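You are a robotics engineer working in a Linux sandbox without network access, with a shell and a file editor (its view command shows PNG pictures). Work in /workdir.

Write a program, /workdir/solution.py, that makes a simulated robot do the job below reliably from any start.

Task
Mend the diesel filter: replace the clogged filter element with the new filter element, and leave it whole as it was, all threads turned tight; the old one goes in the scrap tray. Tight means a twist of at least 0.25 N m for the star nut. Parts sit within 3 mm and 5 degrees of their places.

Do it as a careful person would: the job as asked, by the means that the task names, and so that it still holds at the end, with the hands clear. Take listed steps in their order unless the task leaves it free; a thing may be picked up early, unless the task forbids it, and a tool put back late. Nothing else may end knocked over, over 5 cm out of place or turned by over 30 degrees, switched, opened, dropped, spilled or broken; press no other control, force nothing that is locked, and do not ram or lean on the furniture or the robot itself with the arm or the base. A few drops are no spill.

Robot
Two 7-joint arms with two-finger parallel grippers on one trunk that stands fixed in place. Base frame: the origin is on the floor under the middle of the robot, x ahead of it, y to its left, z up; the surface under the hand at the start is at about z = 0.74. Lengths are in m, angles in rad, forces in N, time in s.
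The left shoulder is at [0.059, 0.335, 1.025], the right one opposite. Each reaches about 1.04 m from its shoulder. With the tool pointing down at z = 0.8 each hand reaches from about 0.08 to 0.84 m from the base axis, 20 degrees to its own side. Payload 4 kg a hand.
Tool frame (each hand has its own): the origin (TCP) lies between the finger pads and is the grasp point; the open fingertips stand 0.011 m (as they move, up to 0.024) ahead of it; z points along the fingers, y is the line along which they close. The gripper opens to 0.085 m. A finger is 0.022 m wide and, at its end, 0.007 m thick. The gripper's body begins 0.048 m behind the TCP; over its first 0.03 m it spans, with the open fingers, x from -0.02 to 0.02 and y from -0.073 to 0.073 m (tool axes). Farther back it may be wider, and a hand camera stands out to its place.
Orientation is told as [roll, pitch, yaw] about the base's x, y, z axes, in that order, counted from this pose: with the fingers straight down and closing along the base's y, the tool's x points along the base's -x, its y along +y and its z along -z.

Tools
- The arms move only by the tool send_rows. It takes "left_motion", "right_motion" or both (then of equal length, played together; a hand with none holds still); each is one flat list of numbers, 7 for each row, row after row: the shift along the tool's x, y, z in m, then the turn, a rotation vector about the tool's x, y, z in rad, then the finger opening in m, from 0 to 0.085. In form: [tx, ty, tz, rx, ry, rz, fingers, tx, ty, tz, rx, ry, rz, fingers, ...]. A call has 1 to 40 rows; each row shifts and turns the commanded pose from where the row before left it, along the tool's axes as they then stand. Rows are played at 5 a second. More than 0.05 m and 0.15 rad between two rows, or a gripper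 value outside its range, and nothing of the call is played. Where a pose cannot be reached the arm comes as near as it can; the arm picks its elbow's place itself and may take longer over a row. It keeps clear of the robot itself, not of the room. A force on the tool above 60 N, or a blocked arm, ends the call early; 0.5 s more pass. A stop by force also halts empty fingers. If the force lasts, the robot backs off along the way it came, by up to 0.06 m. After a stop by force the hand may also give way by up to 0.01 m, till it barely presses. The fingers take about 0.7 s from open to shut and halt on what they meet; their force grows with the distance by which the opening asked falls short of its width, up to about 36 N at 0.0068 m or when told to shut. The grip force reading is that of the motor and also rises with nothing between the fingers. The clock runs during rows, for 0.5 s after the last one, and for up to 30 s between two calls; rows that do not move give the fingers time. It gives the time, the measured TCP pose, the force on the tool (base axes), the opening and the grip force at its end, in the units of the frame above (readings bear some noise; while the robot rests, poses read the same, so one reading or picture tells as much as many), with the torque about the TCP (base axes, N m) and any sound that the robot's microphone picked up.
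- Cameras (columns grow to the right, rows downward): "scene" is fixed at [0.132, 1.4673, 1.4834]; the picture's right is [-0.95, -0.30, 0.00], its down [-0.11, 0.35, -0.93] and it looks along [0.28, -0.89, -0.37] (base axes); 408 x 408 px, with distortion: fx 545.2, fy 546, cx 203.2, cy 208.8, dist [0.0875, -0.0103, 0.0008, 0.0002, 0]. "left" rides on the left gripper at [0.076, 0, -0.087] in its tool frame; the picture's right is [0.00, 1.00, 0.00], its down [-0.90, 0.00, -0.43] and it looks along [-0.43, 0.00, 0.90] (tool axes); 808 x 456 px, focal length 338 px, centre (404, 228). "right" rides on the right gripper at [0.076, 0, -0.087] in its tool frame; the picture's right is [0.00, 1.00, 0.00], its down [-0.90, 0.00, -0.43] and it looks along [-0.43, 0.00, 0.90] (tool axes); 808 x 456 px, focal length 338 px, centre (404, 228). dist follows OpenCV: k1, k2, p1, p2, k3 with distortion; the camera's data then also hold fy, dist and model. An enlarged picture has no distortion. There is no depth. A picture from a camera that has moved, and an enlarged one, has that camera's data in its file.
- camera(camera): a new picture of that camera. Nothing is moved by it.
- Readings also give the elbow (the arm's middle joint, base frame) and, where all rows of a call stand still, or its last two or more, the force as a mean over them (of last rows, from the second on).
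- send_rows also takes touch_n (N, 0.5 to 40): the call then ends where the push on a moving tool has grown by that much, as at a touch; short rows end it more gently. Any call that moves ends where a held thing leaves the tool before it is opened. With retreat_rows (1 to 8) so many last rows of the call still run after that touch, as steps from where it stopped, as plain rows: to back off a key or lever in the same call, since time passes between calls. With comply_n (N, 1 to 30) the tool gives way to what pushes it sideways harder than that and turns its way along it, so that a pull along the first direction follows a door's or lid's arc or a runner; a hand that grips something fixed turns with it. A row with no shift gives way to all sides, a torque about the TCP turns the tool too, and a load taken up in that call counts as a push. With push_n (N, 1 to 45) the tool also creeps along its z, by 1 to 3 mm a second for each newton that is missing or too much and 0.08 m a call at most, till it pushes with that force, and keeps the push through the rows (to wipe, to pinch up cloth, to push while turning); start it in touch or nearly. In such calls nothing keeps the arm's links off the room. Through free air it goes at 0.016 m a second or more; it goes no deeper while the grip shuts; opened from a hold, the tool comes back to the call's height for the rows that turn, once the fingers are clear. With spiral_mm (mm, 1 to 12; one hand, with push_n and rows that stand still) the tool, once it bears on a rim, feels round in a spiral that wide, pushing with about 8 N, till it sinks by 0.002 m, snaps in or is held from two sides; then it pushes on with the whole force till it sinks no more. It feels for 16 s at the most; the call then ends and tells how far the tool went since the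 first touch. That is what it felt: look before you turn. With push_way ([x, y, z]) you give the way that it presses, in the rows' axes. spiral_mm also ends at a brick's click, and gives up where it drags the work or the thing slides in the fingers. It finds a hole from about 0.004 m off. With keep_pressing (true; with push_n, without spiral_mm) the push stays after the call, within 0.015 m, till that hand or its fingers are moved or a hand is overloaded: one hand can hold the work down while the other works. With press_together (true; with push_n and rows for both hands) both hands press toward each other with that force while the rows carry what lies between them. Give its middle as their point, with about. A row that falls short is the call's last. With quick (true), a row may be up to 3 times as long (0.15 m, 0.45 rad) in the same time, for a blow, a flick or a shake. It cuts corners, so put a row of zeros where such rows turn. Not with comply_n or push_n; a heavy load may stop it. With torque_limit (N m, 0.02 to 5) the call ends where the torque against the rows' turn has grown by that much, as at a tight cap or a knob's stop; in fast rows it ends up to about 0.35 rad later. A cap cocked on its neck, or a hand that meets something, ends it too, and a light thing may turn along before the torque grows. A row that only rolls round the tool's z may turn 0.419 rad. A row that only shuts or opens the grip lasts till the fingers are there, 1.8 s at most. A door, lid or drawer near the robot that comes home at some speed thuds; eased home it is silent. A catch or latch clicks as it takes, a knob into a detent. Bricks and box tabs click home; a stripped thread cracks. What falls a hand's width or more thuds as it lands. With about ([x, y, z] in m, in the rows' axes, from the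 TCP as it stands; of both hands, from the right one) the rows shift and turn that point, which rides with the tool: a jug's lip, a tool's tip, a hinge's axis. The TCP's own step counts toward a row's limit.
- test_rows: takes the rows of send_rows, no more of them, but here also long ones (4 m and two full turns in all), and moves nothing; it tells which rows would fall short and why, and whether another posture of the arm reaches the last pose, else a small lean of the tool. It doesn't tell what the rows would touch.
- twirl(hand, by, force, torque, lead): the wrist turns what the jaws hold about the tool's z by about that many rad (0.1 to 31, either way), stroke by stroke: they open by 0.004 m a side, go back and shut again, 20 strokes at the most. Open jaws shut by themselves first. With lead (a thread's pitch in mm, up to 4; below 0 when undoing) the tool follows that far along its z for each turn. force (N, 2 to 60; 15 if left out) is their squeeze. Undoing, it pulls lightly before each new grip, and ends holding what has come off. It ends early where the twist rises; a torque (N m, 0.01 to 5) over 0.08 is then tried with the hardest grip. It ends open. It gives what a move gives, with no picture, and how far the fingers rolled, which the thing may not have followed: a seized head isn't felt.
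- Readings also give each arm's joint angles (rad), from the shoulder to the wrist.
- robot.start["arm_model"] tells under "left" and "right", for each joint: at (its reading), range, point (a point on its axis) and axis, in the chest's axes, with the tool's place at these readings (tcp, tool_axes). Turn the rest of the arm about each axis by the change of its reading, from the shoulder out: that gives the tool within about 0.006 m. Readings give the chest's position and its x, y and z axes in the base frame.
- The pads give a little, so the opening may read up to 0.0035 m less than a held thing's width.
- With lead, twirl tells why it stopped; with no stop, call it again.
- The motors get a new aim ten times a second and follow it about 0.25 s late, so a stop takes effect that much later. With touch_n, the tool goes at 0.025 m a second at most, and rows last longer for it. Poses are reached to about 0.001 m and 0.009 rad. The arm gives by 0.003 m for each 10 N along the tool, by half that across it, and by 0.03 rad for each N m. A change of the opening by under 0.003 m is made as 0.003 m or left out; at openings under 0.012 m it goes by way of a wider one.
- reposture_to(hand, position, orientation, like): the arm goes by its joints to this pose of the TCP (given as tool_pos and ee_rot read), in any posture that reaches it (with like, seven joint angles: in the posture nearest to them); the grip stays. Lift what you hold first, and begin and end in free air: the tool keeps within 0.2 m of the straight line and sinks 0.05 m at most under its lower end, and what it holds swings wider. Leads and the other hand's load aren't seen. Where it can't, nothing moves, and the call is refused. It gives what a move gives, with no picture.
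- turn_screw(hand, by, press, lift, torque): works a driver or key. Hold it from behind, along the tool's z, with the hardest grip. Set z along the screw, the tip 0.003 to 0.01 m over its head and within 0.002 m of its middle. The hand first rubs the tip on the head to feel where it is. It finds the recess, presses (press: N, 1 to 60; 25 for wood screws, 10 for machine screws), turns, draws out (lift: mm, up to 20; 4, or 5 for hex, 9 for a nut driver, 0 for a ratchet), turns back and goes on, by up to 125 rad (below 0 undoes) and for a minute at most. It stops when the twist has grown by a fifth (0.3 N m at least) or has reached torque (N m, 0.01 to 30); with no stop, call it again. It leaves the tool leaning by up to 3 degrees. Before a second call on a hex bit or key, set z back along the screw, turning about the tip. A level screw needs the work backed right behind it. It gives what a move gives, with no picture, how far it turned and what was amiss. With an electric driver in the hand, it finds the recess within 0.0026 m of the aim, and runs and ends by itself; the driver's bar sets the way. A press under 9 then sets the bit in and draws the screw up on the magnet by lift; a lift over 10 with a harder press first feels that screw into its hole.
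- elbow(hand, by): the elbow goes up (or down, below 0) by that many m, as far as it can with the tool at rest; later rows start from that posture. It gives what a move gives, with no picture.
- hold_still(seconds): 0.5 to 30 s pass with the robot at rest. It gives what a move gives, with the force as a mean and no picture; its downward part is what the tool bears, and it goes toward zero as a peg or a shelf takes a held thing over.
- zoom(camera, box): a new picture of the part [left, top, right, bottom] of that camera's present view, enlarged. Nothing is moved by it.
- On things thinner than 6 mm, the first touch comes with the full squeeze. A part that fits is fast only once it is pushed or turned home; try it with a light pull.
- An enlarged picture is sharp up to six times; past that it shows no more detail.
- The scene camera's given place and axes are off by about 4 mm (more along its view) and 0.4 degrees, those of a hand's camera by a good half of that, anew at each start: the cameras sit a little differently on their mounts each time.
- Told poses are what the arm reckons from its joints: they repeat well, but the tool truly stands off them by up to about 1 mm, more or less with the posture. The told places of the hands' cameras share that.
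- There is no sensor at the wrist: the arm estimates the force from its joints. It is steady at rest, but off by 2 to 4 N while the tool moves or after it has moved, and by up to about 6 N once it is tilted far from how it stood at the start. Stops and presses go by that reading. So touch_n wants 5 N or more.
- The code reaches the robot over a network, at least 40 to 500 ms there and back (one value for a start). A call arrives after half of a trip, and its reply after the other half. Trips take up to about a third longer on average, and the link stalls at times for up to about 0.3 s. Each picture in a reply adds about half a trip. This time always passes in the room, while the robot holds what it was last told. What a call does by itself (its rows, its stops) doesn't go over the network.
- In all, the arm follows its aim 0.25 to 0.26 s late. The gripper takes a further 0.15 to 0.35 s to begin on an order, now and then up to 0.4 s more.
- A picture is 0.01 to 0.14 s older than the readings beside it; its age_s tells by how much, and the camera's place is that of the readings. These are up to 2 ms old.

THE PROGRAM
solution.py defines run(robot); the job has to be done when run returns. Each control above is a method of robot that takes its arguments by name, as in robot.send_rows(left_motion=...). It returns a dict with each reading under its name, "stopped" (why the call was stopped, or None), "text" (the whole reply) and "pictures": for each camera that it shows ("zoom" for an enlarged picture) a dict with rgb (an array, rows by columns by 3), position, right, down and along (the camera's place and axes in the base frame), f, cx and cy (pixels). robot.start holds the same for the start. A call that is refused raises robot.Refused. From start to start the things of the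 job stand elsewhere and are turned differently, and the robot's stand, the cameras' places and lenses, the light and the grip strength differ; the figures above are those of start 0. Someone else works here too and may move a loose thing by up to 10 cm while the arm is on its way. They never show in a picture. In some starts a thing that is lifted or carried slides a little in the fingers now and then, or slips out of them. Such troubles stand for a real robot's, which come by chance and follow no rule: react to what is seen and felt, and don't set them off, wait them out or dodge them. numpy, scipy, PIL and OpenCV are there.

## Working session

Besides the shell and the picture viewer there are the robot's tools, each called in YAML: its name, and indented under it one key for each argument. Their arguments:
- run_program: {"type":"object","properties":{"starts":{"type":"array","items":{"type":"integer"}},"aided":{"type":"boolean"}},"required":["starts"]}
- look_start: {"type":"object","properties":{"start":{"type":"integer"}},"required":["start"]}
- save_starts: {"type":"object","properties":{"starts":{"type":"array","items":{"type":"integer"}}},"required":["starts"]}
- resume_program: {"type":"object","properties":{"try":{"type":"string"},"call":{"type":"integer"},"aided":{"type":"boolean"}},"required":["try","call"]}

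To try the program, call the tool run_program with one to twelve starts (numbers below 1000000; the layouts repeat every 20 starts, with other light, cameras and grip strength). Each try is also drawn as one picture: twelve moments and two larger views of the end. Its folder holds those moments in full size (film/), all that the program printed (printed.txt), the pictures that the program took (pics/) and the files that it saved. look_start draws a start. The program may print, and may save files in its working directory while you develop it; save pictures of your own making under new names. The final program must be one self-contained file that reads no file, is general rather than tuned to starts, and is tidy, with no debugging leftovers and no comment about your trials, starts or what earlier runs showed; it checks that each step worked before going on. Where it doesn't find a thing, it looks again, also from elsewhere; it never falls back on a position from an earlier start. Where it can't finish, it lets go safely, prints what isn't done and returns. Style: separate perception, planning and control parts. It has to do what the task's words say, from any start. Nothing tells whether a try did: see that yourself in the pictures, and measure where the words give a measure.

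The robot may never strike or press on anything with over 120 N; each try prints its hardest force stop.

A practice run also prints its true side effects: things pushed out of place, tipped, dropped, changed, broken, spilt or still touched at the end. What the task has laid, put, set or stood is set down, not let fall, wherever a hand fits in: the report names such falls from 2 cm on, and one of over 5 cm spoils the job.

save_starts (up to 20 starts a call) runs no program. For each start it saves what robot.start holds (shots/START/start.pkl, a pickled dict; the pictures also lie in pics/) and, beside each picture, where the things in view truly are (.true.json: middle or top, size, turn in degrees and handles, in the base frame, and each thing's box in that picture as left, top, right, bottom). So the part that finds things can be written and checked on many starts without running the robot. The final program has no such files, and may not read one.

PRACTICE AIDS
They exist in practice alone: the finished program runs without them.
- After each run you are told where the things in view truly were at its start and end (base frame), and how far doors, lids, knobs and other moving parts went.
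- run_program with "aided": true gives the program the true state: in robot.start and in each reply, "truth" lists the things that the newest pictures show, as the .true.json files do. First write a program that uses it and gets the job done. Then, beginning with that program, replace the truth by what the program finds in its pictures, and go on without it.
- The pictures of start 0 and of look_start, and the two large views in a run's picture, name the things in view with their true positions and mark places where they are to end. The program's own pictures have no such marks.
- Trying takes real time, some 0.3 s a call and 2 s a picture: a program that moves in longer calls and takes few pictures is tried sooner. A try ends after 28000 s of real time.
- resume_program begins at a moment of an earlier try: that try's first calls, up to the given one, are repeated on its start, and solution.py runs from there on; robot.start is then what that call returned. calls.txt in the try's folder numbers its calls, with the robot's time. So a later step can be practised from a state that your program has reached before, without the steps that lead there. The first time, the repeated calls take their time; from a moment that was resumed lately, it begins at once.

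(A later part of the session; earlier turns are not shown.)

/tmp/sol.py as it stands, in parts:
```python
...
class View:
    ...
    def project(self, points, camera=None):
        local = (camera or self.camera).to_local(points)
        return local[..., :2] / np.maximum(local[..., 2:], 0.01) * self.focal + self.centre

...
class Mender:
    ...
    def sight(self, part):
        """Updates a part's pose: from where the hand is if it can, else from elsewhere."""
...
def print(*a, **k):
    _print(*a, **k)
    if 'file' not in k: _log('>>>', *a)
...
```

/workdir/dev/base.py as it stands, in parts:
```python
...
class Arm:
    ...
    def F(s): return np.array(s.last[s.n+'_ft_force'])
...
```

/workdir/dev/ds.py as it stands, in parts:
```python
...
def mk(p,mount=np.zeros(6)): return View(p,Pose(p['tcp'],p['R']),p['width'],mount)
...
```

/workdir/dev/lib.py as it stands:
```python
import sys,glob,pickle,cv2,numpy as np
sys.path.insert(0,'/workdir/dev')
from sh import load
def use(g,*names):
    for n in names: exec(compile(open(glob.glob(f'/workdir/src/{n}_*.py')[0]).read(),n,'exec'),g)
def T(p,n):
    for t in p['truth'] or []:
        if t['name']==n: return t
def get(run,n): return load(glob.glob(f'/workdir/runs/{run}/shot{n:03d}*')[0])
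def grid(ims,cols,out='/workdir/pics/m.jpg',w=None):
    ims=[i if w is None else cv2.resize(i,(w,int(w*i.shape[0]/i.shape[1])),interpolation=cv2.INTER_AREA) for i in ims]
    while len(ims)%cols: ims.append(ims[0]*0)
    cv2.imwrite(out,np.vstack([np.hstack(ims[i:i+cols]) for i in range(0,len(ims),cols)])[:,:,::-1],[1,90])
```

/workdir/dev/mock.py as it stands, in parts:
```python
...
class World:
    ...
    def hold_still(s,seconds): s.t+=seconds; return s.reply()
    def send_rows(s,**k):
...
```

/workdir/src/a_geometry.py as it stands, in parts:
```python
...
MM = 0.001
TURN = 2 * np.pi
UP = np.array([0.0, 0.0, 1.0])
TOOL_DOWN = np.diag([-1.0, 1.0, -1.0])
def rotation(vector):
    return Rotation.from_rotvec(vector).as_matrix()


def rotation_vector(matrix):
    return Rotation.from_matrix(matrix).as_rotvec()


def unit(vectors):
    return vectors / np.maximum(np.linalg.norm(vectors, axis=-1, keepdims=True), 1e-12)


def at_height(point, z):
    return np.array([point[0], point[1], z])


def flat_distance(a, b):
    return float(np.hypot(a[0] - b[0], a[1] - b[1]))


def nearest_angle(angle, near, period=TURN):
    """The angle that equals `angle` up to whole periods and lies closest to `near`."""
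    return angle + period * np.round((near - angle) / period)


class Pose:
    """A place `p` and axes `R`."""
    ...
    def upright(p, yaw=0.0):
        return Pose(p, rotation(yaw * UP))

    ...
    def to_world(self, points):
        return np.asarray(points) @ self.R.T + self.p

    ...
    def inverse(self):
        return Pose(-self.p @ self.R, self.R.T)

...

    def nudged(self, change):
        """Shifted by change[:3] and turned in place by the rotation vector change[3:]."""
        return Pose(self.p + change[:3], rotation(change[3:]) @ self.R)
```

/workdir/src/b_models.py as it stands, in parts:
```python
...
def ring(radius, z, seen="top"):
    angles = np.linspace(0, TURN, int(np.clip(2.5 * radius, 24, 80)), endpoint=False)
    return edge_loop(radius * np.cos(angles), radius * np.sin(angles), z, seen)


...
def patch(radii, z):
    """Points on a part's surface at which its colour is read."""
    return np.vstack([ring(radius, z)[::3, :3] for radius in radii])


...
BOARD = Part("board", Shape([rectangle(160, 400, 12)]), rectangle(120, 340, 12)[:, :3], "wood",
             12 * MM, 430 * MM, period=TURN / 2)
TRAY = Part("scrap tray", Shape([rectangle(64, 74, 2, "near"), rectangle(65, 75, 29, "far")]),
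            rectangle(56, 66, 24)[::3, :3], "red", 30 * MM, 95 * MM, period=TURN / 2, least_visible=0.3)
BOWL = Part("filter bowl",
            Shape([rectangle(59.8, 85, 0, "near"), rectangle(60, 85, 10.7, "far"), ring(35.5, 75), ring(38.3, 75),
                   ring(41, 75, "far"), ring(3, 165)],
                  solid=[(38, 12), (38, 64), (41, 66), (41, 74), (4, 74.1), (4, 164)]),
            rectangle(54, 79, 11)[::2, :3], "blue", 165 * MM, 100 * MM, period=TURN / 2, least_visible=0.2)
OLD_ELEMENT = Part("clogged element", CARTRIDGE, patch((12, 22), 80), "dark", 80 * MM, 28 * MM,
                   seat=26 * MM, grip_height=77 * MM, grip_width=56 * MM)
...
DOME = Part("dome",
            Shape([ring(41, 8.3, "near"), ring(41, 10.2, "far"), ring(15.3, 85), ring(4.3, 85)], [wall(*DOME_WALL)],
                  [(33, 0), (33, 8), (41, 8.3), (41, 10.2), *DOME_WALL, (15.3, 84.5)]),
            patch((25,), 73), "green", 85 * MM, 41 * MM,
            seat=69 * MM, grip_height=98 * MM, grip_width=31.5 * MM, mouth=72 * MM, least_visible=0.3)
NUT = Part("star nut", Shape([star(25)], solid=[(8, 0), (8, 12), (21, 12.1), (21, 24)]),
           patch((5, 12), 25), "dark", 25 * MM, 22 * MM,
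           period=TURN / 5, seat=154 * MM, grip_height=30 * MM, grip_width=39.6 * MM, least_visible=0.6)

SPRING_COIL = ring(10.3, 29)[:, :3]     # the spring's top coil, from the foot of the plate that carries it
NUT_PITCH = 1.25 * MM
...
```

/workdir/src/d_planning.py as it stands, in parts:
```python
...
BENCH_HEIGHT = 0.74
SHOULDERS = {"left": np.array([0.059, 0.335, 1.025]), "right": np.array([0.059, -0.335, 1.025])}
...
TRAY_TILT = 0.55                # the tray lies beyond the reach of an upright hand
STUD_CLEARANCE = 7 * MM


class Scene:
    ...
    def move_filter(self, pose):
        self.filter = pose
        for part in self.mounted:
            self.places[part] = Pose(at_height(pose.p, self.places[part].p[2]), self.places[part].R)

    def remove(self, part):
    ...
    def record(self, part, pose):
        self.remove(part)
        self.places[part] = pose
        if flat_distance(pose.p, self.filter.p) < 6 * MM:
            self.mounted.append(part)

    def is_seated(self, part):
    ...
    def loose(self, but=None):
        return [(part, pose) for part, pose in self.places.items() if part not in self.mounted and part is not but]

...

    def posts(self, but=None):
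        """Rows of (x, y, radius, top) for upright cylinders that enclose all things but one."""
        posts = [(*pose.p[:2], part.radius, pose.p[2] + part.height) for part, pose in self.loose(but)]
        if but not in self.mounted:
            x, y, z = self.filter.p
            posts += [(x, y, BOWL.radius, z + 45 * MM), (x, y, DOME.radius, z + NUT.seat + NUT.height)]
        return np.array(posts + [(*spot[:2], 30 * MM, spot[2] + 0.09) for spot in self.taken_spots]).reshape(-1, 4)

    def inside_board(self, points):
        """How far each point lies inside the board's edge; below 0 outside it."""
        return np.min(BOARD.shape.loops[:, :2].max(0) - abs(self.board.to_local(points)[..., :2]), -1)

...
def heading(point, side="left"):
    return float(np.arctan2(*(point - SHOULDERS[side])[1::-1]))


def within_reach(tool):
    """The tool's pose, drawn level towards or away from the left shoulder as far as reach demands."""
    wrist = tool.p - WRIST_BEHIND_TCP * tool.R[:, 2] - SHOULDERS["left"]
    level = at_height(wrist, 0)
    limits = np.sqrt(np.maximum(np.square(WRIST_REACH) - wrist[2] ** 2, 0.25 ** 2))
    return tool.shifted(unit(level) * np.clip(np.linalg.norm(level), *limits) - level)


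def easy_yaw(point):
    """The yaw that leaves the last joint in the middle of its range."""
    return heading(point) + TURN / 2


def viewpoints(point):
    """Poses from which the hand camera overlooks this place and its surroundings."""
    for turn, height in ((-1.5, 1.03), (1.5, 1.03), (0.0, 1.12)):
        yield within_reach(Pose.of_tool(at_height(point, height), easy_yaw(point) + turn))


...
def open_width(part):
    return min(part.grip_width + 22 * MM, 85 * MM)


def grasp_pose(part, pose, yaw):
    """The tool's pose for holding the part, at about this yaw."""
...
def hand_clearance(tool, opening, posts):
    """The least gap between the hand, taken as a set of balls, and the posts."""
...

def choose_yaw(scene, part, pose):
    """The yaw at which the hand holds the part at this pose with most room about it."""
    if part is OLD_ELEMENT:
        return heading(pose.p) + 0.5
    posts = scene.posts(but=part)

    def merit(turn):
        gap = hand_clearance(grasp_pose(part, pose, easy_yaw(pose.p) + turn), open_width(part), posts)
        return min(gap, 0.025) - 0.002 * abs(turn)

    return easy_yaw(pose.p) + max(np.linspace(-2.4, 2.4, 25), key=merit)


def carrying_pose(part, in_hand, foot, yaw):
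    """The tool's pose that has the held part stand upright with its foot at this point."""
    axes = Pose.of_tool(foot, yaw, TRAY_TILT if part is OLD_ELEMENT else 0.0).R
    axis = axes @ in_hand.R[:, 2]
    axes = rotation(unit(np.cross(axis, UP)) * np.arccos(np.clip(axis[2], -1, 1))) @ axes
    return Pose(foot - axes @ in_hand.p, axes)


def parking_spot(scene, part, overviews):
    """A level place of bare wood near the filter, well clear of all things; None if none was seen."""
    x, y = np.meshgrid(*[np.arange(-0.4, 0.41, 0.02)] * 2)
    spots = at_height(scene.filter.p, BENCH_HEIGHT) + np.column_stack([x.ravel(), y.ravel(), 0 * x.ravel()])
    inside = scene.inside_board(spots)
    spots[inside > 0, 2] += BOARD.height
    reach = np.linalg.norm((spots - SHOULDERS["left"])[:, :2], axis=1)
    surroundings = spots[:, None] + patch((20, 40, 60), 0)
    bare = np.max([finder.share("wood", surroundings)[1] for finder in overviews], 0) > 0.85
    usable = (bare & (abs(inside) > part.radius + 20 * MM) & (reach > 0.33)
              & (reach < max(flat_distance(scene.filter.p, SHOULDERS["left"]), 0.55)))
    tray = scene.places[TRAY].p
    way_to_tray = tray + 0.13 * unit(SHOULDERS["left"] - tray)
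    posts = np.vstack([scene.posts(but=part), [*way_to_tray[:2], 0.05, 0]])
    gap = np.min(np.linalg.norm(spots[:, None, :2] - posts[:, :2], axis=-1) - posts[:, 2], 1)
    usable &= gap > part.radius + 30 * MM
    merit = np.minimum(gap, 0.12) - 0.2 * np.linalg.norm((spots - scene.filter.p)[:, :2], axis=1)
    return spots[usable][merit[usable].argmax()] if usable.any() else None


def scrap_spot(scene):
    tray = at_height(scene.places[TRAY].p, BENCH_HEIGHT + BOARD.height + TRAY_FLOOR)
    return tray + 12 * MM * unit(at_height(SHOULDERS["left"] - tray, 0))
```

resume_program:
  try: "012_start18"
  call: 131
  aided: true

```text
start 18: the program ran to its end; ended at 464 s after 76 calls; force stops 0; side effects: none; picture: runs/016_start18/film.png
truly, at the start (base frame, m): new filter element middle [0.589, 0.23, 0.792], turned 152.0 degrees; filter dome middle [0.585, 0.07, 0.863], turned -90.0 degrees; star nut middle [0.585, 0.069, 0.918], turned -90.0 degrees; filter scrap top [0.585, -0.195, 0.756], turned -90.0 degrees; diesel filter bowl middle [0.585, 0.07, 0.834], turned -90.0 degrees; filter job board middle [0.655, 0.07, 0.746], turned -90.0 degrees
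truly, at the end (base frame, m): new filter element middle [0.52, 0.251, 0.78], turned 2.0 degrees; pressure plate middle [0.448, 0.031, 0.746], turned -17.0 degrees; filter spring middle [0.287, 0.066, 0.752], turned 3.0 degrees; filter dome middle [0.64, 0.353, 0.789], turned 149.0 degrees; star nut middle [0.515, 0.187, 0.767], turned -144.0 degrees; clogged filter element middle [0.585, 0.07, 0.818], turned -90.0 degrees; filter scrap top [0.585, -0.195, 0.756], turned -90.0 degrees; diesel filter bowl middle [0.585, 0.07, 0.834], turned -90.0 degrees; filter job board middle [0.655, 0.07, 0.746], turned -90.0 degrees; scrap tray middle [0.585, -0.195, 0.767], turned -90.0 degrees
```

resume_program:
  try: "012_start18"
  call: 131
  aided: true

```text
start 18: the program ran to its end; ended at 444 s after 71 calls; force stops 0; side effects: none; picture: runs/017_start18/film.png
truly, at the start (base frame, m): new filter element middle [0.589, 0.23, 0.792], turned 152.0 degrees; filter dome middle [0.585, 0.07, 0.863], turned -90.0 degrees; star nut middle [0.585, 0.069, 0.918], turned -90.0 degrees; filter scrap top [0.585, -0.195, 0.756], turned -90.0 degrees; diesel filter bowl middle [0.585, 0.07, 0.834], turned -90.0 degrees; filter job board middle [0.655, 0.07, 0.746], turned -90.0 degrees
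truly, at the end (base frame, m): new filter element middle [0.431, 0.074, 0.78], turned -114.0 degrees; pressure plate middle [0.463, 0.004, 0.746], turned -132.0 degrees; filter spring middle [0.433, 0.032, 0.751], turned 110.0 degrees; filter dome middle [0.8, 0.212, 0.785], turned -92.0 degrees; star nut middle [0.414, 0.218, 0.752], turned -170.0 degrees; clogged filter element middle [0.585, 0.07, 0.818], turned -90.0 degrees; filter scrap top [0.585, -0.195, 0.756], turned -90.0 degrees; diesel filter bowl middle [0.585, 0.07, 0.834], turned -90.0 degrees; filter job board middle [0.655, 0.07, 0.746], turned -90.0 degrees; scrap tray middle [0.585, -0.195, 0.767], turned -90.0 degrees
```

```bash
cd /workdir; grep -hE "DROP|END|Error|line" runs/01[567]*/log.txt
```

```text
DROP filter dome 0.175 0.025 [0.464 0.032 1.023]
DROP new filter element 0.175 0.025 [0.533 0.126 1.022]
DROP pressure plate 0.175 0.025 [0.552 0.08  0.948]
DROP star nut 0.175 0.025 [0.509 0.098 0.955]
END filter dome ([0.327, 0.253, 0.777], -168.0, 97, [0.716, 0.837])
END new filter element ([0.534, 0.124, 0.804], 159.0, 0, [0.764, 0.844])
END pressure plate ([0.46, 0.067, 0.746], -145.0, 180, [0.74, 0.753])
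END star nut ([0.479, 0.117, 0.759], -32.0, 159, [0.738, 0.781])
END filter spring ([0.165, -0.058, 0.057], -140.0, 90, [0.043, 0.071])
DROP new filter element 0.175 0.01 [0.572 0.202 1.022]
DROP pressure plate 0.175 0.01 [0.523 0.047 0.948]
DROP star nut 0.175 0.025 [0.55  0.162 0.955]
DROP filter dome 0.175 0.025 [0.581 0.137 1.023]
END new filter element ([0.52, 0.251, 0.78], 2.0, 90, [0.741, 0.82])
END pressure plate ([0.448, 0.031, 0.746], -17.0, 180, [0.74, 0.753])
END star nut ([0.515, 0.187, 0.767], -144.0, 52, [0.737, 0.797])
END filter dome ([0.64, 0.353, 0.789], 149.0, 97, [0.726, 0.851])
END filter spring ([0.287, 0.066, 0.752], 3.0, 90, [0.735, 0.768])
DROP filter dome 0.175 0.025 [0.636 0.216 1.023]
DROP new filter element 0.175 0.025 [0.508 0.055 1.022]
DROP pressure plate 0.175 0.025 [0.486 0.023 0.948]
DROP star nut 0.175 0.025 [0.513 0.144 0.955]
END filter dome ([0.8, 0.212, 0.785], -92.0, 89, [0.728, 0.843])
END new filter element ([0.431, 0.074, 0.78], -114.0, 0, [0.74, 0.82])
END pressure plate ([0.463, 0.004, 0.746], -132.0, 0, [0.74, 0.753])
END star nut ([0.414, 0.218, 0.752], -170.0, 180, [0.74, 0.765])
END filter spring ([0.433, 0.032, 0.751], 110.0, 90, [0.737, 0.765])
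```

```bash
cd /workdir
mkdir -p dev/old1; cp src/* dev/old1/
cat > src/e_control.py <<'EOF'
# ======================================================================================
# Control
# ======================================================================================

class Setback(Exception):
    """A step didn't work, and may be tried again."""


class Unfinished(Exception):
    """The job can't go on."""


class Arm:
    """Moves one arm by rows, and keeps track of the pose that it was last told (`aim`)."""

    ROW_DECIMALS = 4    # the robot rounds each row to this many
    ROW_TURN = 0.14
    ROW_ROLL = 0.41

    def __init__(self, robot, side):
        self.robot, self.side = robot, side
        self.reading = robot.start
        self.aim = self.pose
        self.opening = min(self.width, FULL_OPENING)

    def _read(self, name):
        return self.reading[f"{self.side}_{name}"]

    @property
    def pose(self):
        return Pose(self._read("tool_pos"), Rotation.from_euler("xyz", self._read("ee_rot")).as_matrix() @ TOOL_DOWN)

    @property
    def width(self):
        return self._read("width")

    @property
    def twist(self):
        """The torque about the vertical that resists a clockwise turn."""
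        return self._read("moment")[2]

    @property
    def yaw(self):
        """The aim's yaw, with whole turns counted as the last joint is wound."""
        return nearest_angle(self.aim.yaw, self._yaw_at(self.aim.p, self._read("joint angles")[-1]))

    @property
    def turn(self):
        """How far the wrist is turned from the middle of its range."""
        return self.yaw - self._yaw_at(self.aim.p, 0.0)

    def _yaw_at(self, point, last_joint):
        return heading(point, self.side) + (TURN / 2 - last_joint) * (1 if self.side == "left" else -1)

    def _play(self, poses, **options):
        """Plays a row for each pose. Tells whether the touch or twist asked for stopped them."""
        pivot = Pose(options.get("about", (0.0, 0.0, 0.0)))
        for first in range(0, len(poses), 40):
            aim, motion = self.aim, []
            for pose in poses[first:first + 40]:
                step = (aim @ pivot).inverse() @ pose @ pivot
                row = np.round([*step.p, *rotation_vector(step.R)], self.ROW_DECIMALS)
                aim = aim @ pivot @ Pose(row[:3], rotation(row[3:])) @ pivot.inverse()
                motion += [*row.tolist(), float(self.opening)]
            self.reading = self.robot.send_rows(**{f"{self.side}_motion": motion}, **options)
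            stopped = self.reading["stopped"] or ""
            fell_short = "out of reach" in self.reading["text"]
            self.aim = self.pose if stopped or fell_short or "push_n" in options else aim
            if "left the tool" in stopped:
                raise Setback("a part slipped out of the fingers")
            if fell_short or "its limit" in stopped or (stopped and not options):
                raise Setback("the arm was blocked" if stopped else "a pose was out of reach")
            if stopped:
                return True
        return False

    def _line(self, start, start_yaw, target, step):
        """Poses along the straight line to the target, turning the way that the wrist can."""
        turn = nearest_angle(target.yaw, start_yaw if self._keeps_yaw(start, target) else self._yaw_at(target.p, 0.0))
        turn -= start_yaw
        start_lean = rotation(-start_yaw * UP) @ start.R
        lean = rotation_vector(start_lean.T @ rotation(-target.yaw * UP) @ target.R)
        shift = target.p - start.p
        count = int(np.ceil(max(np.linalg.norm(shift) / step, (abs(turn) + np.linalg.norm(lean)) / self.ROW_TURN, 1)))
        return [Pose(start.p + share * shift,
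                     rotation((start_yaw + share * turn) * UP) @ start_lean @ rotation(share * lean))
                for share in np.arange(1, count + 1) / count], start_yaw + turn

    @staticmethod
    def _keeps_yaw(start, target):
        return abs(nearest_angle(target.yaw - start.yaw, 0)) < 0.1

    def move(self, *corners, step=0.025):
        """Goes through these poses along straight lines, and comes to rest at the last one."""
        poses, start, yaw = [], self.aim, self.yaw
        for corner in corners:
            line, yaw = self._line(start, yaw, corner, step)
            poses += line + [corner] * bool(corner is corners[-1] or corner.p[2] > start.p[2] + 5 * MM)
            start = corner
        self._play(poses)
        if np.linalg.norm(self.pose.p - self.aim.p) > 4 * MM:
            self.aim = self.pose

    def feel(self, target, force, step=4 * MM):
        """Goes slowly towards the target till it meets this force. Tells whether it did."""
        return self._play(self._line(self.aim, self.yaw, target, step)[0], touch_n=force)

    def rise_to(self, height):
        if self.aim.p[2] < height - MM:
            self.move(self.aim.at_height(height))

    def travel(self, target, safe_height, step=0.03):
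        """Goes up, across at the safe height or above, and down to the target."""
        corners = []
        if flat_distance(self.aim.p, target.p) > 15 * MM or abs(nearest_angle(target.yaw - self.yaw, 0)) > 0.5:
            corners = [within_reach(pose.at_height(safe_height))
                       for pose in (self.aim, target) if pose.p[2] < safe_height - MM]
        self.move(*corners, target, step=step)

    def set_fingers(self, opening):
        if abs(opening - self.opening) > MM:
            self.opening = opening
            self._play([self.aim])

    def roll(self, angle, pivot, advance=0.0, step=ROW_ROLL, **options):
        """Turns about the tool's z through the pivot (clockwise from above), advancing along it."""
        pivot = np.round(pivot, self.ROW_DECIMALS)
        count = int(np.ceil(abs(angle) / step))
        return self._play([self.aim @ Pose.upright(pivot + share * advance * UP, share * angle) @ Pose(-pivot)
                           for share in np.arange(1, count + 1) / count], about=pivot.tolist(), **options)

    def feel_for_hole(self):
        self._play([self.aim] * 2, push_n=7, spiral_mm=3)

    def wait(self, seconds):
        self.reading = self.robot.hold_still(seconds=seconds)


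EOF
python3 - <<'EOF'
import re
s=open('src/a_geometry.py').read()
s=s.replace('''    def nudged(self''','''    def at_height(self, z):
        return Pose(at_height(self.p, z), self.R)

    def nudged(self''')
open('src/a_geometry.py','w').write(s)

s=open('src/d_planning.py').read()
s=s.replace("STUD_CLEARANCE = 7 * MM\n","STUD_CLEARANCE = 7 * MM\nFULL_OPENING = 85 * MM\n")
s=s.replace("22 * MM, 85 * MM)","22 * MM, FULL_OPENING)")
s=s.replace('''        self.filter = pose
        for part in self.mounted:
            self.places[part] = Pose(at_height(pose.p, self.places[part].p[2]), self.places[part].R)
''','''        self.filter = pose.at_height(self.filter.p[2])
        for part in self.mounted:
            self.places[part] = Pose(at_height(pose.p, self.places[part].p[2]), self.places[part].R)
''')
s=s.replace('''        if flat_distance(pose.p, self.filter.p) < 6 * MM:
            self.mounted.append(part)
''','''        if flat_distance(pose.p, self.filter.p) < 12 * MM:
            self.mounted.append(part)
''')
s=s.replace("for turn, height in ((-1.5, 1.03), (1.5, 1.03), (0.0, 1.12)):","for turn, height in ((0.0, 1.08), (-1.5, 1.03), (1.5, 1.03)):")
s=s[:s.index("def choose_yaw")]+'''def choose_yaw(scene, part, pose, wanted_turn=0.0):
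    """The yaw at which the hand holds the part at this pose with room about it, and that room."""
    if part is OLD_ELEMENT:
        turns = np.array([0.5 - TURN / 2])
    else:
        turns = np.clip(wanted_turn + np.linspace(-5.4, 5.4, 55), -2.7, 2.7)
    yaws, posts = easy_yaw(pose.p) + turns, scene.posts(but=part, but_at=pose.p)
    gaps = np.array([hand_clearance(grasp_pose(part, pose, yaw), open_width(part), posts) for yaw in yaws])
    best = np.argmax(np.minimum(gaps, 20 * MM) - 2 * MM * abs(turns - wanted_turn))
    return yaws[best], gaps[best]


'''+s[s.index("def carrying_pose"):]
s=s.replace('''    def posts(self, but=None):
        """Rows of (x, y, radius, top) for upright cylinders that enclose all things but one."""
        posts = [(*pose.p[:2], part.radius, pose.p[2] + part.height) for part, pose in self.loose(but)]
        if but not in self.mounted:
            x, y, z = self.filter.p
            posts += [(x, y, BOWL.radius, z + 45 * MM), (x, y, DOME.radius, z + NUT.seat + NUT.height)]
''','''    def posts(self, but, but_at=None):
        """Rows of (x, y, radius, top) for upright cylinders that enclose all things but one.
        The filter is left out where that one is on it."""
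        posts = [(*pose.p[:2], part.radius, pose.p[2] + part.height) for part, pose in self.loose(but)]
        if but_at is None or flat_distance(but_at, self.filter.p) > 12 * MM:
            x, y, z = self.filter.p
            posts += [(x, y, DOME.radius, z + NUT.seat + NUT.height)]
            posts += [(*self.filter.to_world(point)[:2], radius, z + top) for point, radius, top in BOWL_POSTS]
''')
s=s[:s.index("def parking_spot")]+'''def parking_spot(scene, part, overview):
    """A level place of bare wood near the filter, clear of all things; None if none is in sight."""
    x, y = np.meshgrid(*[np.arange(-0.4, 0.41, 0.01)] * 2)
    spots = at_height(scene.filter.p, BENCH_HEIGHT) + np.column_stack([x.ravel(), y.ravel(), 0 * x.ravel()])
    inside = scene.inside_board(spots)
    spots[inside > 0, 2] += BOARD.height
    reach = np.linalg.norm((spots - SHOULDERS["left"])[:, :2], axis=1)
    tray = scene.places[TRAY].p
    way_to_tray = tray + 0.13 * unit(SHOULDERS["left"] - tray)
    posts = np.vstack([scene.posts(but=part), [*way_to_tray[:2], 0.05, 0]])
    gap = np.min(np.linalg.norm(spots[:, None, :2] - posts[:, :2], axis=-1) - posts[:, 2], 1) - part.radius
    usable = ((gap > 30 * MM) & (abs(inside) > part.radius + 20 * MM) & (reach > 0.33)
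              & (reach < max(flat_distance(scene.filter.p, SHOULDERS["left"]), 0.55)))
    usable[usable] = overview.share("wood", spots[usable, None] + patch((15, 30, 45), 0))[1] > 0.9
    merit = np.minimum(gap, 65 * MM) - 0.5 * np.linalg.norm((spots - scene.filter.p)[:, :2], axis=1)
    return spots[usable][merit[usable].argmax()] if usable.any() else None


'''+s[s.index("def scrap_spot"):]
open('src/d_planning.py','w').write(s)

s=open('src/b_models.py').read()
s=s.replace("SPRING_COIL =","BOWL_POSTS = [(np.array([x, y, 0]) * MM, radius * MM, top * MM) for side in (1, -1)     # base plate and unions\n              for x, y, radius, top in ((30, side * 55, 38, 12), (-30, side * 55, 38, 12), (0, side * 60, 22, 50))]\nSPRING_COIL =")
open('src/b_models.py','w').write(s)
EOF
python3 - <<'EOF'
import sys; sys.path.insert(0,'/workdir/dev')
from ds import *
import os
os.chdir('/workdir')
p=get('012_start18',13); print(p['tag'],p['tcp'])
ims=[]
for n in (1,2,3,25):
    p=get('012_start18',n); v=mk(p,p['mount'] if n>3 else np.array([3.7,.4,-3.7,2,-3.3,9.2])*1e-3); im=p['rgb'].copy(); F=Pose([.585,.07,.752])
    for c,r,t in BOWL_POSTS:
        cv2.polylines(im,[v.project(F.to_world(c+ring(r/MM,t/MM)[:,:3])).astype(np.int32)],True,(255,0,255),1)
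    ims.append(im)
grid(ims,2,w=700)
EOF
```

```text
glance [0.585  0.0697 0.9428]
```

View /workdir/pics/m.jpg

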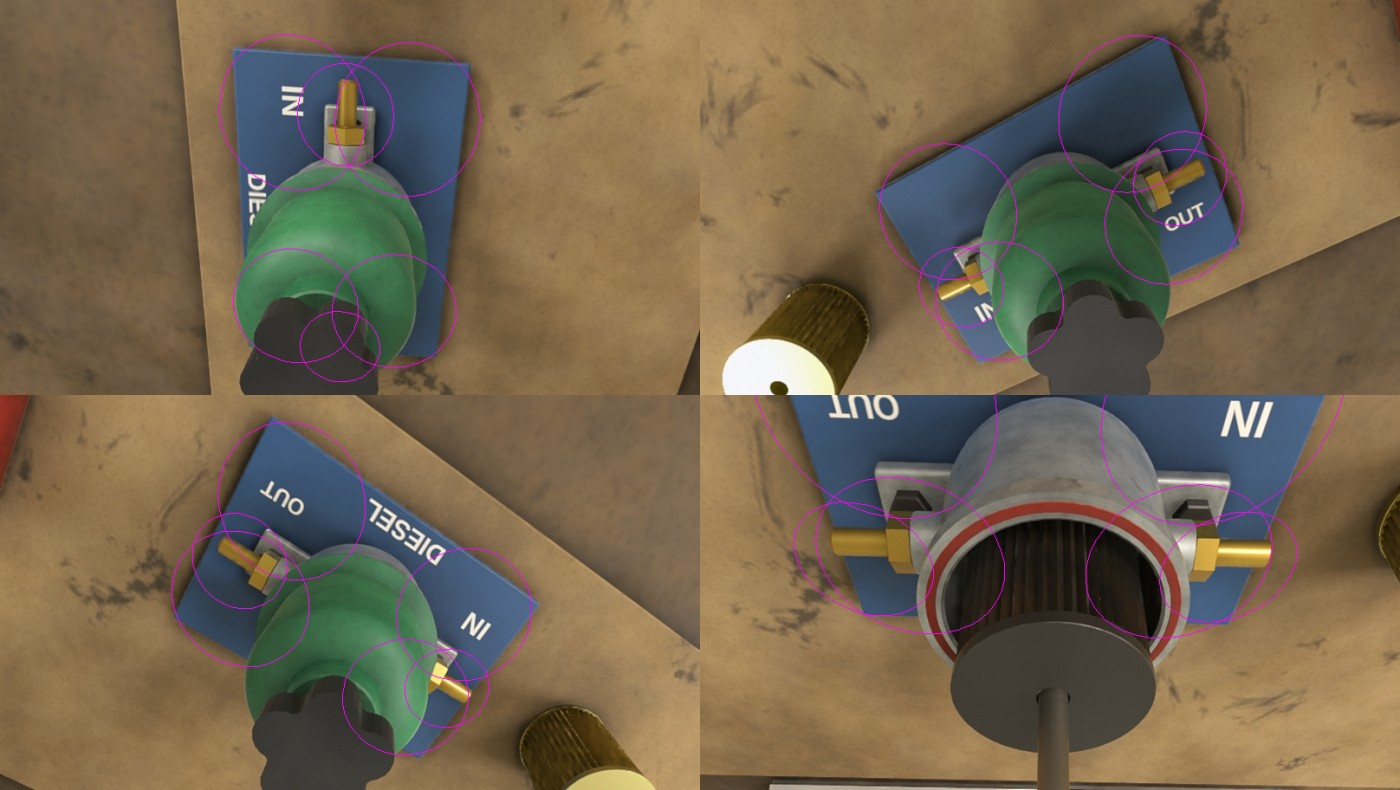

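```bash
cd /workdir; ls; ls src dev; wc -l src/*; cat src/a_geometry.py src/b_models.py
```

```text
__pycache__
data
dev
pics
runs
shots
solution.py
src
start0
tab.py
dev:
base.py
build.sh
col.pkl
col.py
ds.py
e1.py
e2.py
e3.py
e4.py
e5.py
e6.py
e7.py
e8.py
geo.json
geo1.py
geo2.py
lg.sh
lib.py
mock.py
mock0.py
mont.py
mounts.pkl
old1
rect.py
sh.py
starts.py
t1.py
t2.py
t3.py
t4.py
trace.py

src:
a_geometry.py
b_models.py
c_perception.py
d_planning.py
e_control.py
f_job.py
   96 src/a_geometry.py
  164 src/b_models.py
  336 src/c_perception.py
  196 src/d_planning.py
  138 src/e_control.py
  513 src/f_job.py
 1443 total
"""Mend the diesel filter: fit the new element and put the clogged one in the scrap tray.

The left arm does the work, guided by its hand camera; the right arm stands aside.
Sections: geometry, part models, perception, planning, control, the job.
Lengths are in metres and angles in radians, unless a name says otherwise.
"""
from dataclasses import dataclass, replace
from functools import cache

import cv2
import numpy as np
from scipy.optimize import least_squares
from scipy.spatial.transform import Rotation

# ======================================================================================
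# Geometry
# ======================================================================================

MM = 0.001
TURN = 2 * np.pi
UP = np.array([0.0, 0.0, 1.0])
TOOL_DOWN = np.diag([-1.0, 1.0, -1.0])


def rotation(vector):
    return Rotation.from_rotvec(vector).as_matrix()


def rotation_vector(matrix):
    return Rotation.from_matrix(matrix).as_rotvec()


def unit(vectors):
    return vectors / np.maximum(np.linalg.norm(vectors, axis=-1, keepdims=True), 1e-12)


def at_height(point, z):
    return np.array([point[0], point[1], z])


def flat_distance(a, b):
    return float(np.hypot(a[0] - b[0], a[1] - b[1]))


def nearest_angle(angle, near, period=TURN):
    """The angle that equals `angle` up to whole periods and lies closest to `near`."""
    return angle + period * np.round((near - angle) / period)


class Pose:
    """A place `p` and axes `R`."""

    def __init__(self, p, R=np.eye(3)):
        self.p = np.array(p, float)
        self.R = np.array(R, float)

    @staticmethod
    def upright(p, yaw=0.0):
        return Pose(p, rotation(yaw * UP))

    @staticmethod
    def of_tool(p, yaw, tilt=0.0):
        """Fingers down, then leaned by `tilt` towards the heading `yaw`."""
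        return Pose(p, rotation(yaw * UP) @ rotation([0, -tilt, 0]) @ TOOL_DOWN)

    @property
    def yaw(self):
        return float(np.arctan2(-self.R[0, 1], self.R[1, 1]))

    @property
    def lean(self):
        return float(np.arccos(np.clip(abs(self.R[2, 2]), 0, 1)))

    def to_world(self, points):
        return np.asarray(points) @ self.R.T + self.p

    def to_local(self, points):
        return (np.asarray(points) - self.p) @ self.R

    def inverse(self):
        return Pose(-self.p @ self.R, self.R.T)

    def __matmul__(self, other):
        return Pose(self.to_world(other.p), self.R @ other.R)

    def shifted(self, shift):
        return Pose(self.p + shift, self.R)

    def at_height(self, z):
        return Pose(at_height(self.p, z), self.R)

    def nudged(self, change):
        """Shifted by change[:3] and turned in place by the rotation vector change[3:]."""
        return Pose(self.p + change[:3], rotation(change[3:]) @ self.R)


# ======================================================================================
# Part models. Figures are in millimetres, from the middle of the part's foot.
# ======================================================================================

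def edge_loop(x, y, z, seen="top"):
    """Rows of (point, tangent, facing) along a closed, counter-clockwise outline.

    A sample shows when its facing points to the eye: from above ("top"), where the wall
    of the outline is in sight ("near") or where it is not ("far").
    """
    points = np.column_stack([x, y, np.full(len(x), z)]) * MM
    tangents = unit(np.roll(points, -1, 0) - np.roll(points, 1, 0))
    outward = np.cross(tangents, UP)
    facing = {"top": 0 * outward + UP, "near": outward, "far": -outward}[seen]
    return np.hstack([points, tangents, facing])


def ring(radius, z, seen="top"):
    angles = np.linspace(0, TURN, int(np.clip(2.5 * radius, 24, 80)), endpoint=False)
    return edge_loop(radius * np.cos(angles), radius * np.sin(angles), z, seen)


def star(z, seen="top"):
    angles = np.linspace(0, TURN, 100, endpoint=False)
    radius = sum(c * np.cos(5 * k * angles) for k, c in enumerate(STAR))
    return edge_loop(radius * np.cos(angles), radius * np.sin(angles), z, seen)


def rectangle(half_x, half_y, z, seen="top"):
    run = np.linspace(-0.88, 0.88, 24)
    one = np.ones_like(run)
    loop = edge_loop(half_x * np.r_[one, -run, -one, run], half_y * np.r_[run, one, -run, -one], z, seen)
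    return loop.reshape(4, -1, 9)[:, 1:-1].reshape(-1, 9)


def wall(*profile):
    """A grid of points and normals on the round wall with this rising (radius, z) profile."""
    profile = np.array(profile, float) * MM
    run = np.r_[0, np.cumsum(np.linalg.norm(np.diff(profile, axis=0), axis=1))]
    steps = np.linspace(0, run[-1], max(3, int(run[-1] / (2.5 * MM))))
    radius, z = (np.interp(steps, run, column) for column in profile.T)
    angles = np.linspace(0, TURN, 73)[:, None]
    cos, sin = np.cos(angles), np.sin(angles)
    dr, dz = np.gradient(radius), np.gradient(z)
    return (np.stack([radius * cos, radius * sin, z + 0 * cos], -1),
            unit(np.stack([dz * cos, dz * sin, -dr + 0 * cos], -1)))


def patch(radii, z):
    """Points on a part's surface at which its colour is read."""
    return np.vstack([ring(radius, z)[::3, :3] for radius in radii])


class Shape:
    """What a camera sees of a part: edges, round walls, and the solid that hides things."""

    def __init__(self, loops, walls=(), solid=((0, 0), (0, 1))):
        self.loops = np.vstack(loops)
        self.walls = list(walls)
        radius, z = np.array(solid, float).T * MM
        self.levels = np.arange(z[0], z[-1] + 0.1 * MM, MM)
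        self.radii = np.interp(self.levels, z, radius)

    def under(self, other, height, with_edges):
        """This shape with another standing in it on the same axis, `height` up."""
        lift = height * UP
        loops = [self.loops, other.loops + np.r_[lift, np.zeros(6)]] if with_edges else [self.loops]
        levels = np.arange(self.levels[0], max(self.levels[-1], other.levels[-1] + height) + 0.1 * MM, MM)
        radii = np.maximum(np.interp(levels, self.levels, self.radii, 0, 0),
                           np.interp(levels - height, other.levels, other.radii, 0, 0))
        return Shape(loops, self.walls + [(grid + lift, normals) for grid, normals in other.walls],
                     np.column_stack([radii, levels]) / MM)

    def edges(self, eye):
        """Points and tangents of the edges that face `eye`, all in the part's frame."""
        loops = self.loops[np.sum(self.loops[:, 6:] * (eye - self.loops[:, :3]), 1) > 0]
        points, tangents = [loops[:, :3]], [loops[:, 3:6]]
        for grid, normals in self.walls:
            facing = np.sum(normals * (eye - grid), -1)
            for a, b in ((np.s_[:-1], np.s_[1:]), (np.s_[:, :-1], np.s_[:, 1:])):
                turns = facing[a] * facing[b] < 0
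                share = (facing[a][turns] / (facing[a] - facing[b])[turns])[:, None]
                point = grid[a][turns] * (1 - share) + grid[b][turns] * share
                normal = normals[a][turns] * (1 - share) + normals[b][turns] * share
                points.append(point)
                tangents.append(unit(np.cross(normal, eye - point)))
        return np.vstack(points), np.vstack(tangents)

    def hides(self, points, eye, margin):
        """Which points the solid, grown by `margin`, hides from `eye` (in the part's frame)."""
        rays = eye - points
        share = (self.levels - points[:, 2:]) / np.where(abs(rays[:, 2:]) < MM, MM, rays[:, 2:])
        off_axis = np.hypot(points[:, :1] + share * rays[:, :1], points[:, 1:2] + share * rays[:, 1:2])
        between = (share * np.linalg.norm(rays, axis=1, keepdims=True) > MM) & (share < 1)
        return np.any(between & (off_axis < self.radii + margin), 1)


@dataclass(eq=False, repr=False)
class Part:
    """A thing of the job: its shape, where and what its colour is, and how it is gripped."""
    name: str
    shape: Shape
    patch: np.ndarray
    colour: str
    height: float
    radius: float
    period: float = 0.0         # yaw after which it looks the same; 0 for round parts
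    seat: float = 0.0           # its foot above the filter's foot when it is in place
    grip_height: float = 0.0    # the TCP above its foot
    grip_width: float = 0.0
    mouth: float = 0.0          # the stud's tip above its foot when the tip meets its hole
    least_support: float = 0.48     # share of its visible edges that a picture has to confirm
    least_visible: float = 0.4      # share of its edges that has to be in sight


STAR = (18.63, 2.68, -0.56, 0.13)
DOME_WALL = [(33.7, 12)] + [(16 + 17.7 * np.cos(a), 56.7 + 19.7 * np.sin(a)) for a in np.linspace(0, np.pi / 2, 12)]
CARTRIDGE = Shape([ring(28, 80), ring(4.3, 80), ring(27.6, 0, "near")], [wall((27.5, 6), (27.5, 74))],
                  [(27.3, 0), (27.3, 79)])

BOARD = Part("board", Shape([rectangle(160, 400, 12)]), rectangle(120, 340, 12)[:, :3], "wood",
             12 * MM, 430 * MM, period=TURN / 2)
TRAY = Part("scrap tray", Shape([rectangle(64, 74, 2, "near"), rectangle(65, 75, 29, "far")]),
            rectangle(56, 66, 24)[::3, :3], "red", 30 * MM, 95 * MM, period=TURN / 2, least_visible=0.3)
BOWL = Part("filter bowl",
            Shape([rectangle(59.8, 85, 0, "near"), rectangle(60, 85, 10.7, "far"), ring(35.5, 75), ring(38.3, 75),
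                   ring(41, 75, "far"), ring(3, 165)],
                  solid=[(38, 12), (38, 64), (41, 66), (41, 74), (4, 74.1), (4, 164)]),
            rectangle(54, 79, 11)[::2, :3], "blue", 165 * MM, 100 * MM, period=TURN / 2, least_visible=0.2)
OLD_ELEMENT = Part("clogged element", CARTRIDGE, patch((12, 22), 80), "dark", 80 * MM, 28 * MM,
                   seat=26 * MM, grip_height=77 * MM, grip_width=56 * MM)
NEW_ELEMENT = Part("new element", CARTRIDGE, patch((12, 22), 80), "brass", 80 * MM, 28 * MM,
                   seat=26 * MM, grip_height=85 * MM, grip_width=56 * MM)
PLATE = Part("pressure plate",
             Shape([ring(24, 13), ring(20.9, 13), ring(23.5, 2, "near")],
                   solid=[(23, 0), (23, 12), (12, 12.1), (12, 30)]),
             patch((22.5,), 13), "brass", 30 * MM, 24 * MM,
             seat=106 * MM, grip_height=23 * MM, grip_width=47 * MM, least_support=0.58)
DOME = Part("dome",
            Shape([ring(41, 8.3, "near"), ring(41, 10.2, "far"), ring(15.3, 85), ring(4.3, 85)], [wall(*DOME_WALL)],
                  [(33, 0), (33, 8), (41, 8.3), (41, 10.2), *DOME_WALL, (15.3, 84.5)]),
            patch((25,), 73), "green", 85 * MM, 41 * MM,
            seat=69 * MM, grip_height=98 * MM, grip_width=31.5 * MM, mouth=72 * MM, least_visible=0.3)
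NUT = Part("star nut", Shape([star(25)], solid=[(8, 0), (8, 12), (21, 12.1), (21, 24)]),
           patch((5, 12), 25), "dark", 25 * MM, 22 * MM,
           period=TURN / 5, seat=154 * MM, grip_height=30 * MM, grip_width=39.6 * MM, least_visible=0.6)

BOWL_POSTS = [(np.array([x, y, 0]) * MM, radius * MM, top * MM) for side in (1, -1)     # base plate and unions
              for x, y, radius, top in ((30, side * 55, 38, 12), (-30, side * 55, 38, 12), (0, side * 60, 22, 50))]
SPRING_COIL = ring(10.3, 29)[:, :3]     # the spring's top coil, from the foot of the plate that carries it
NUT_PITCH = 1.25 * MM
NUT_TRAVEL = 7.5 * MM                   # from its seat to the thread's start
NUT_OFF_CENTRE = 1.3 * MM               # held by one lobe against two, its axis lies this far off the TCP
TRAY_FLOOR = 4 * MM


def assembly(mounted):
    """The bowl with these parts in place, as one part. The nut's turn is left open."""
    shape = BOWL.shape
    for part in mounted:
        shape = shape.under(part.shape, part.seat, with_edges=part is not NUT)
    return replace(BOWL, shape=shape, height=max([BOWL.height] + [part.seat + part.height for part in mounted]))
```

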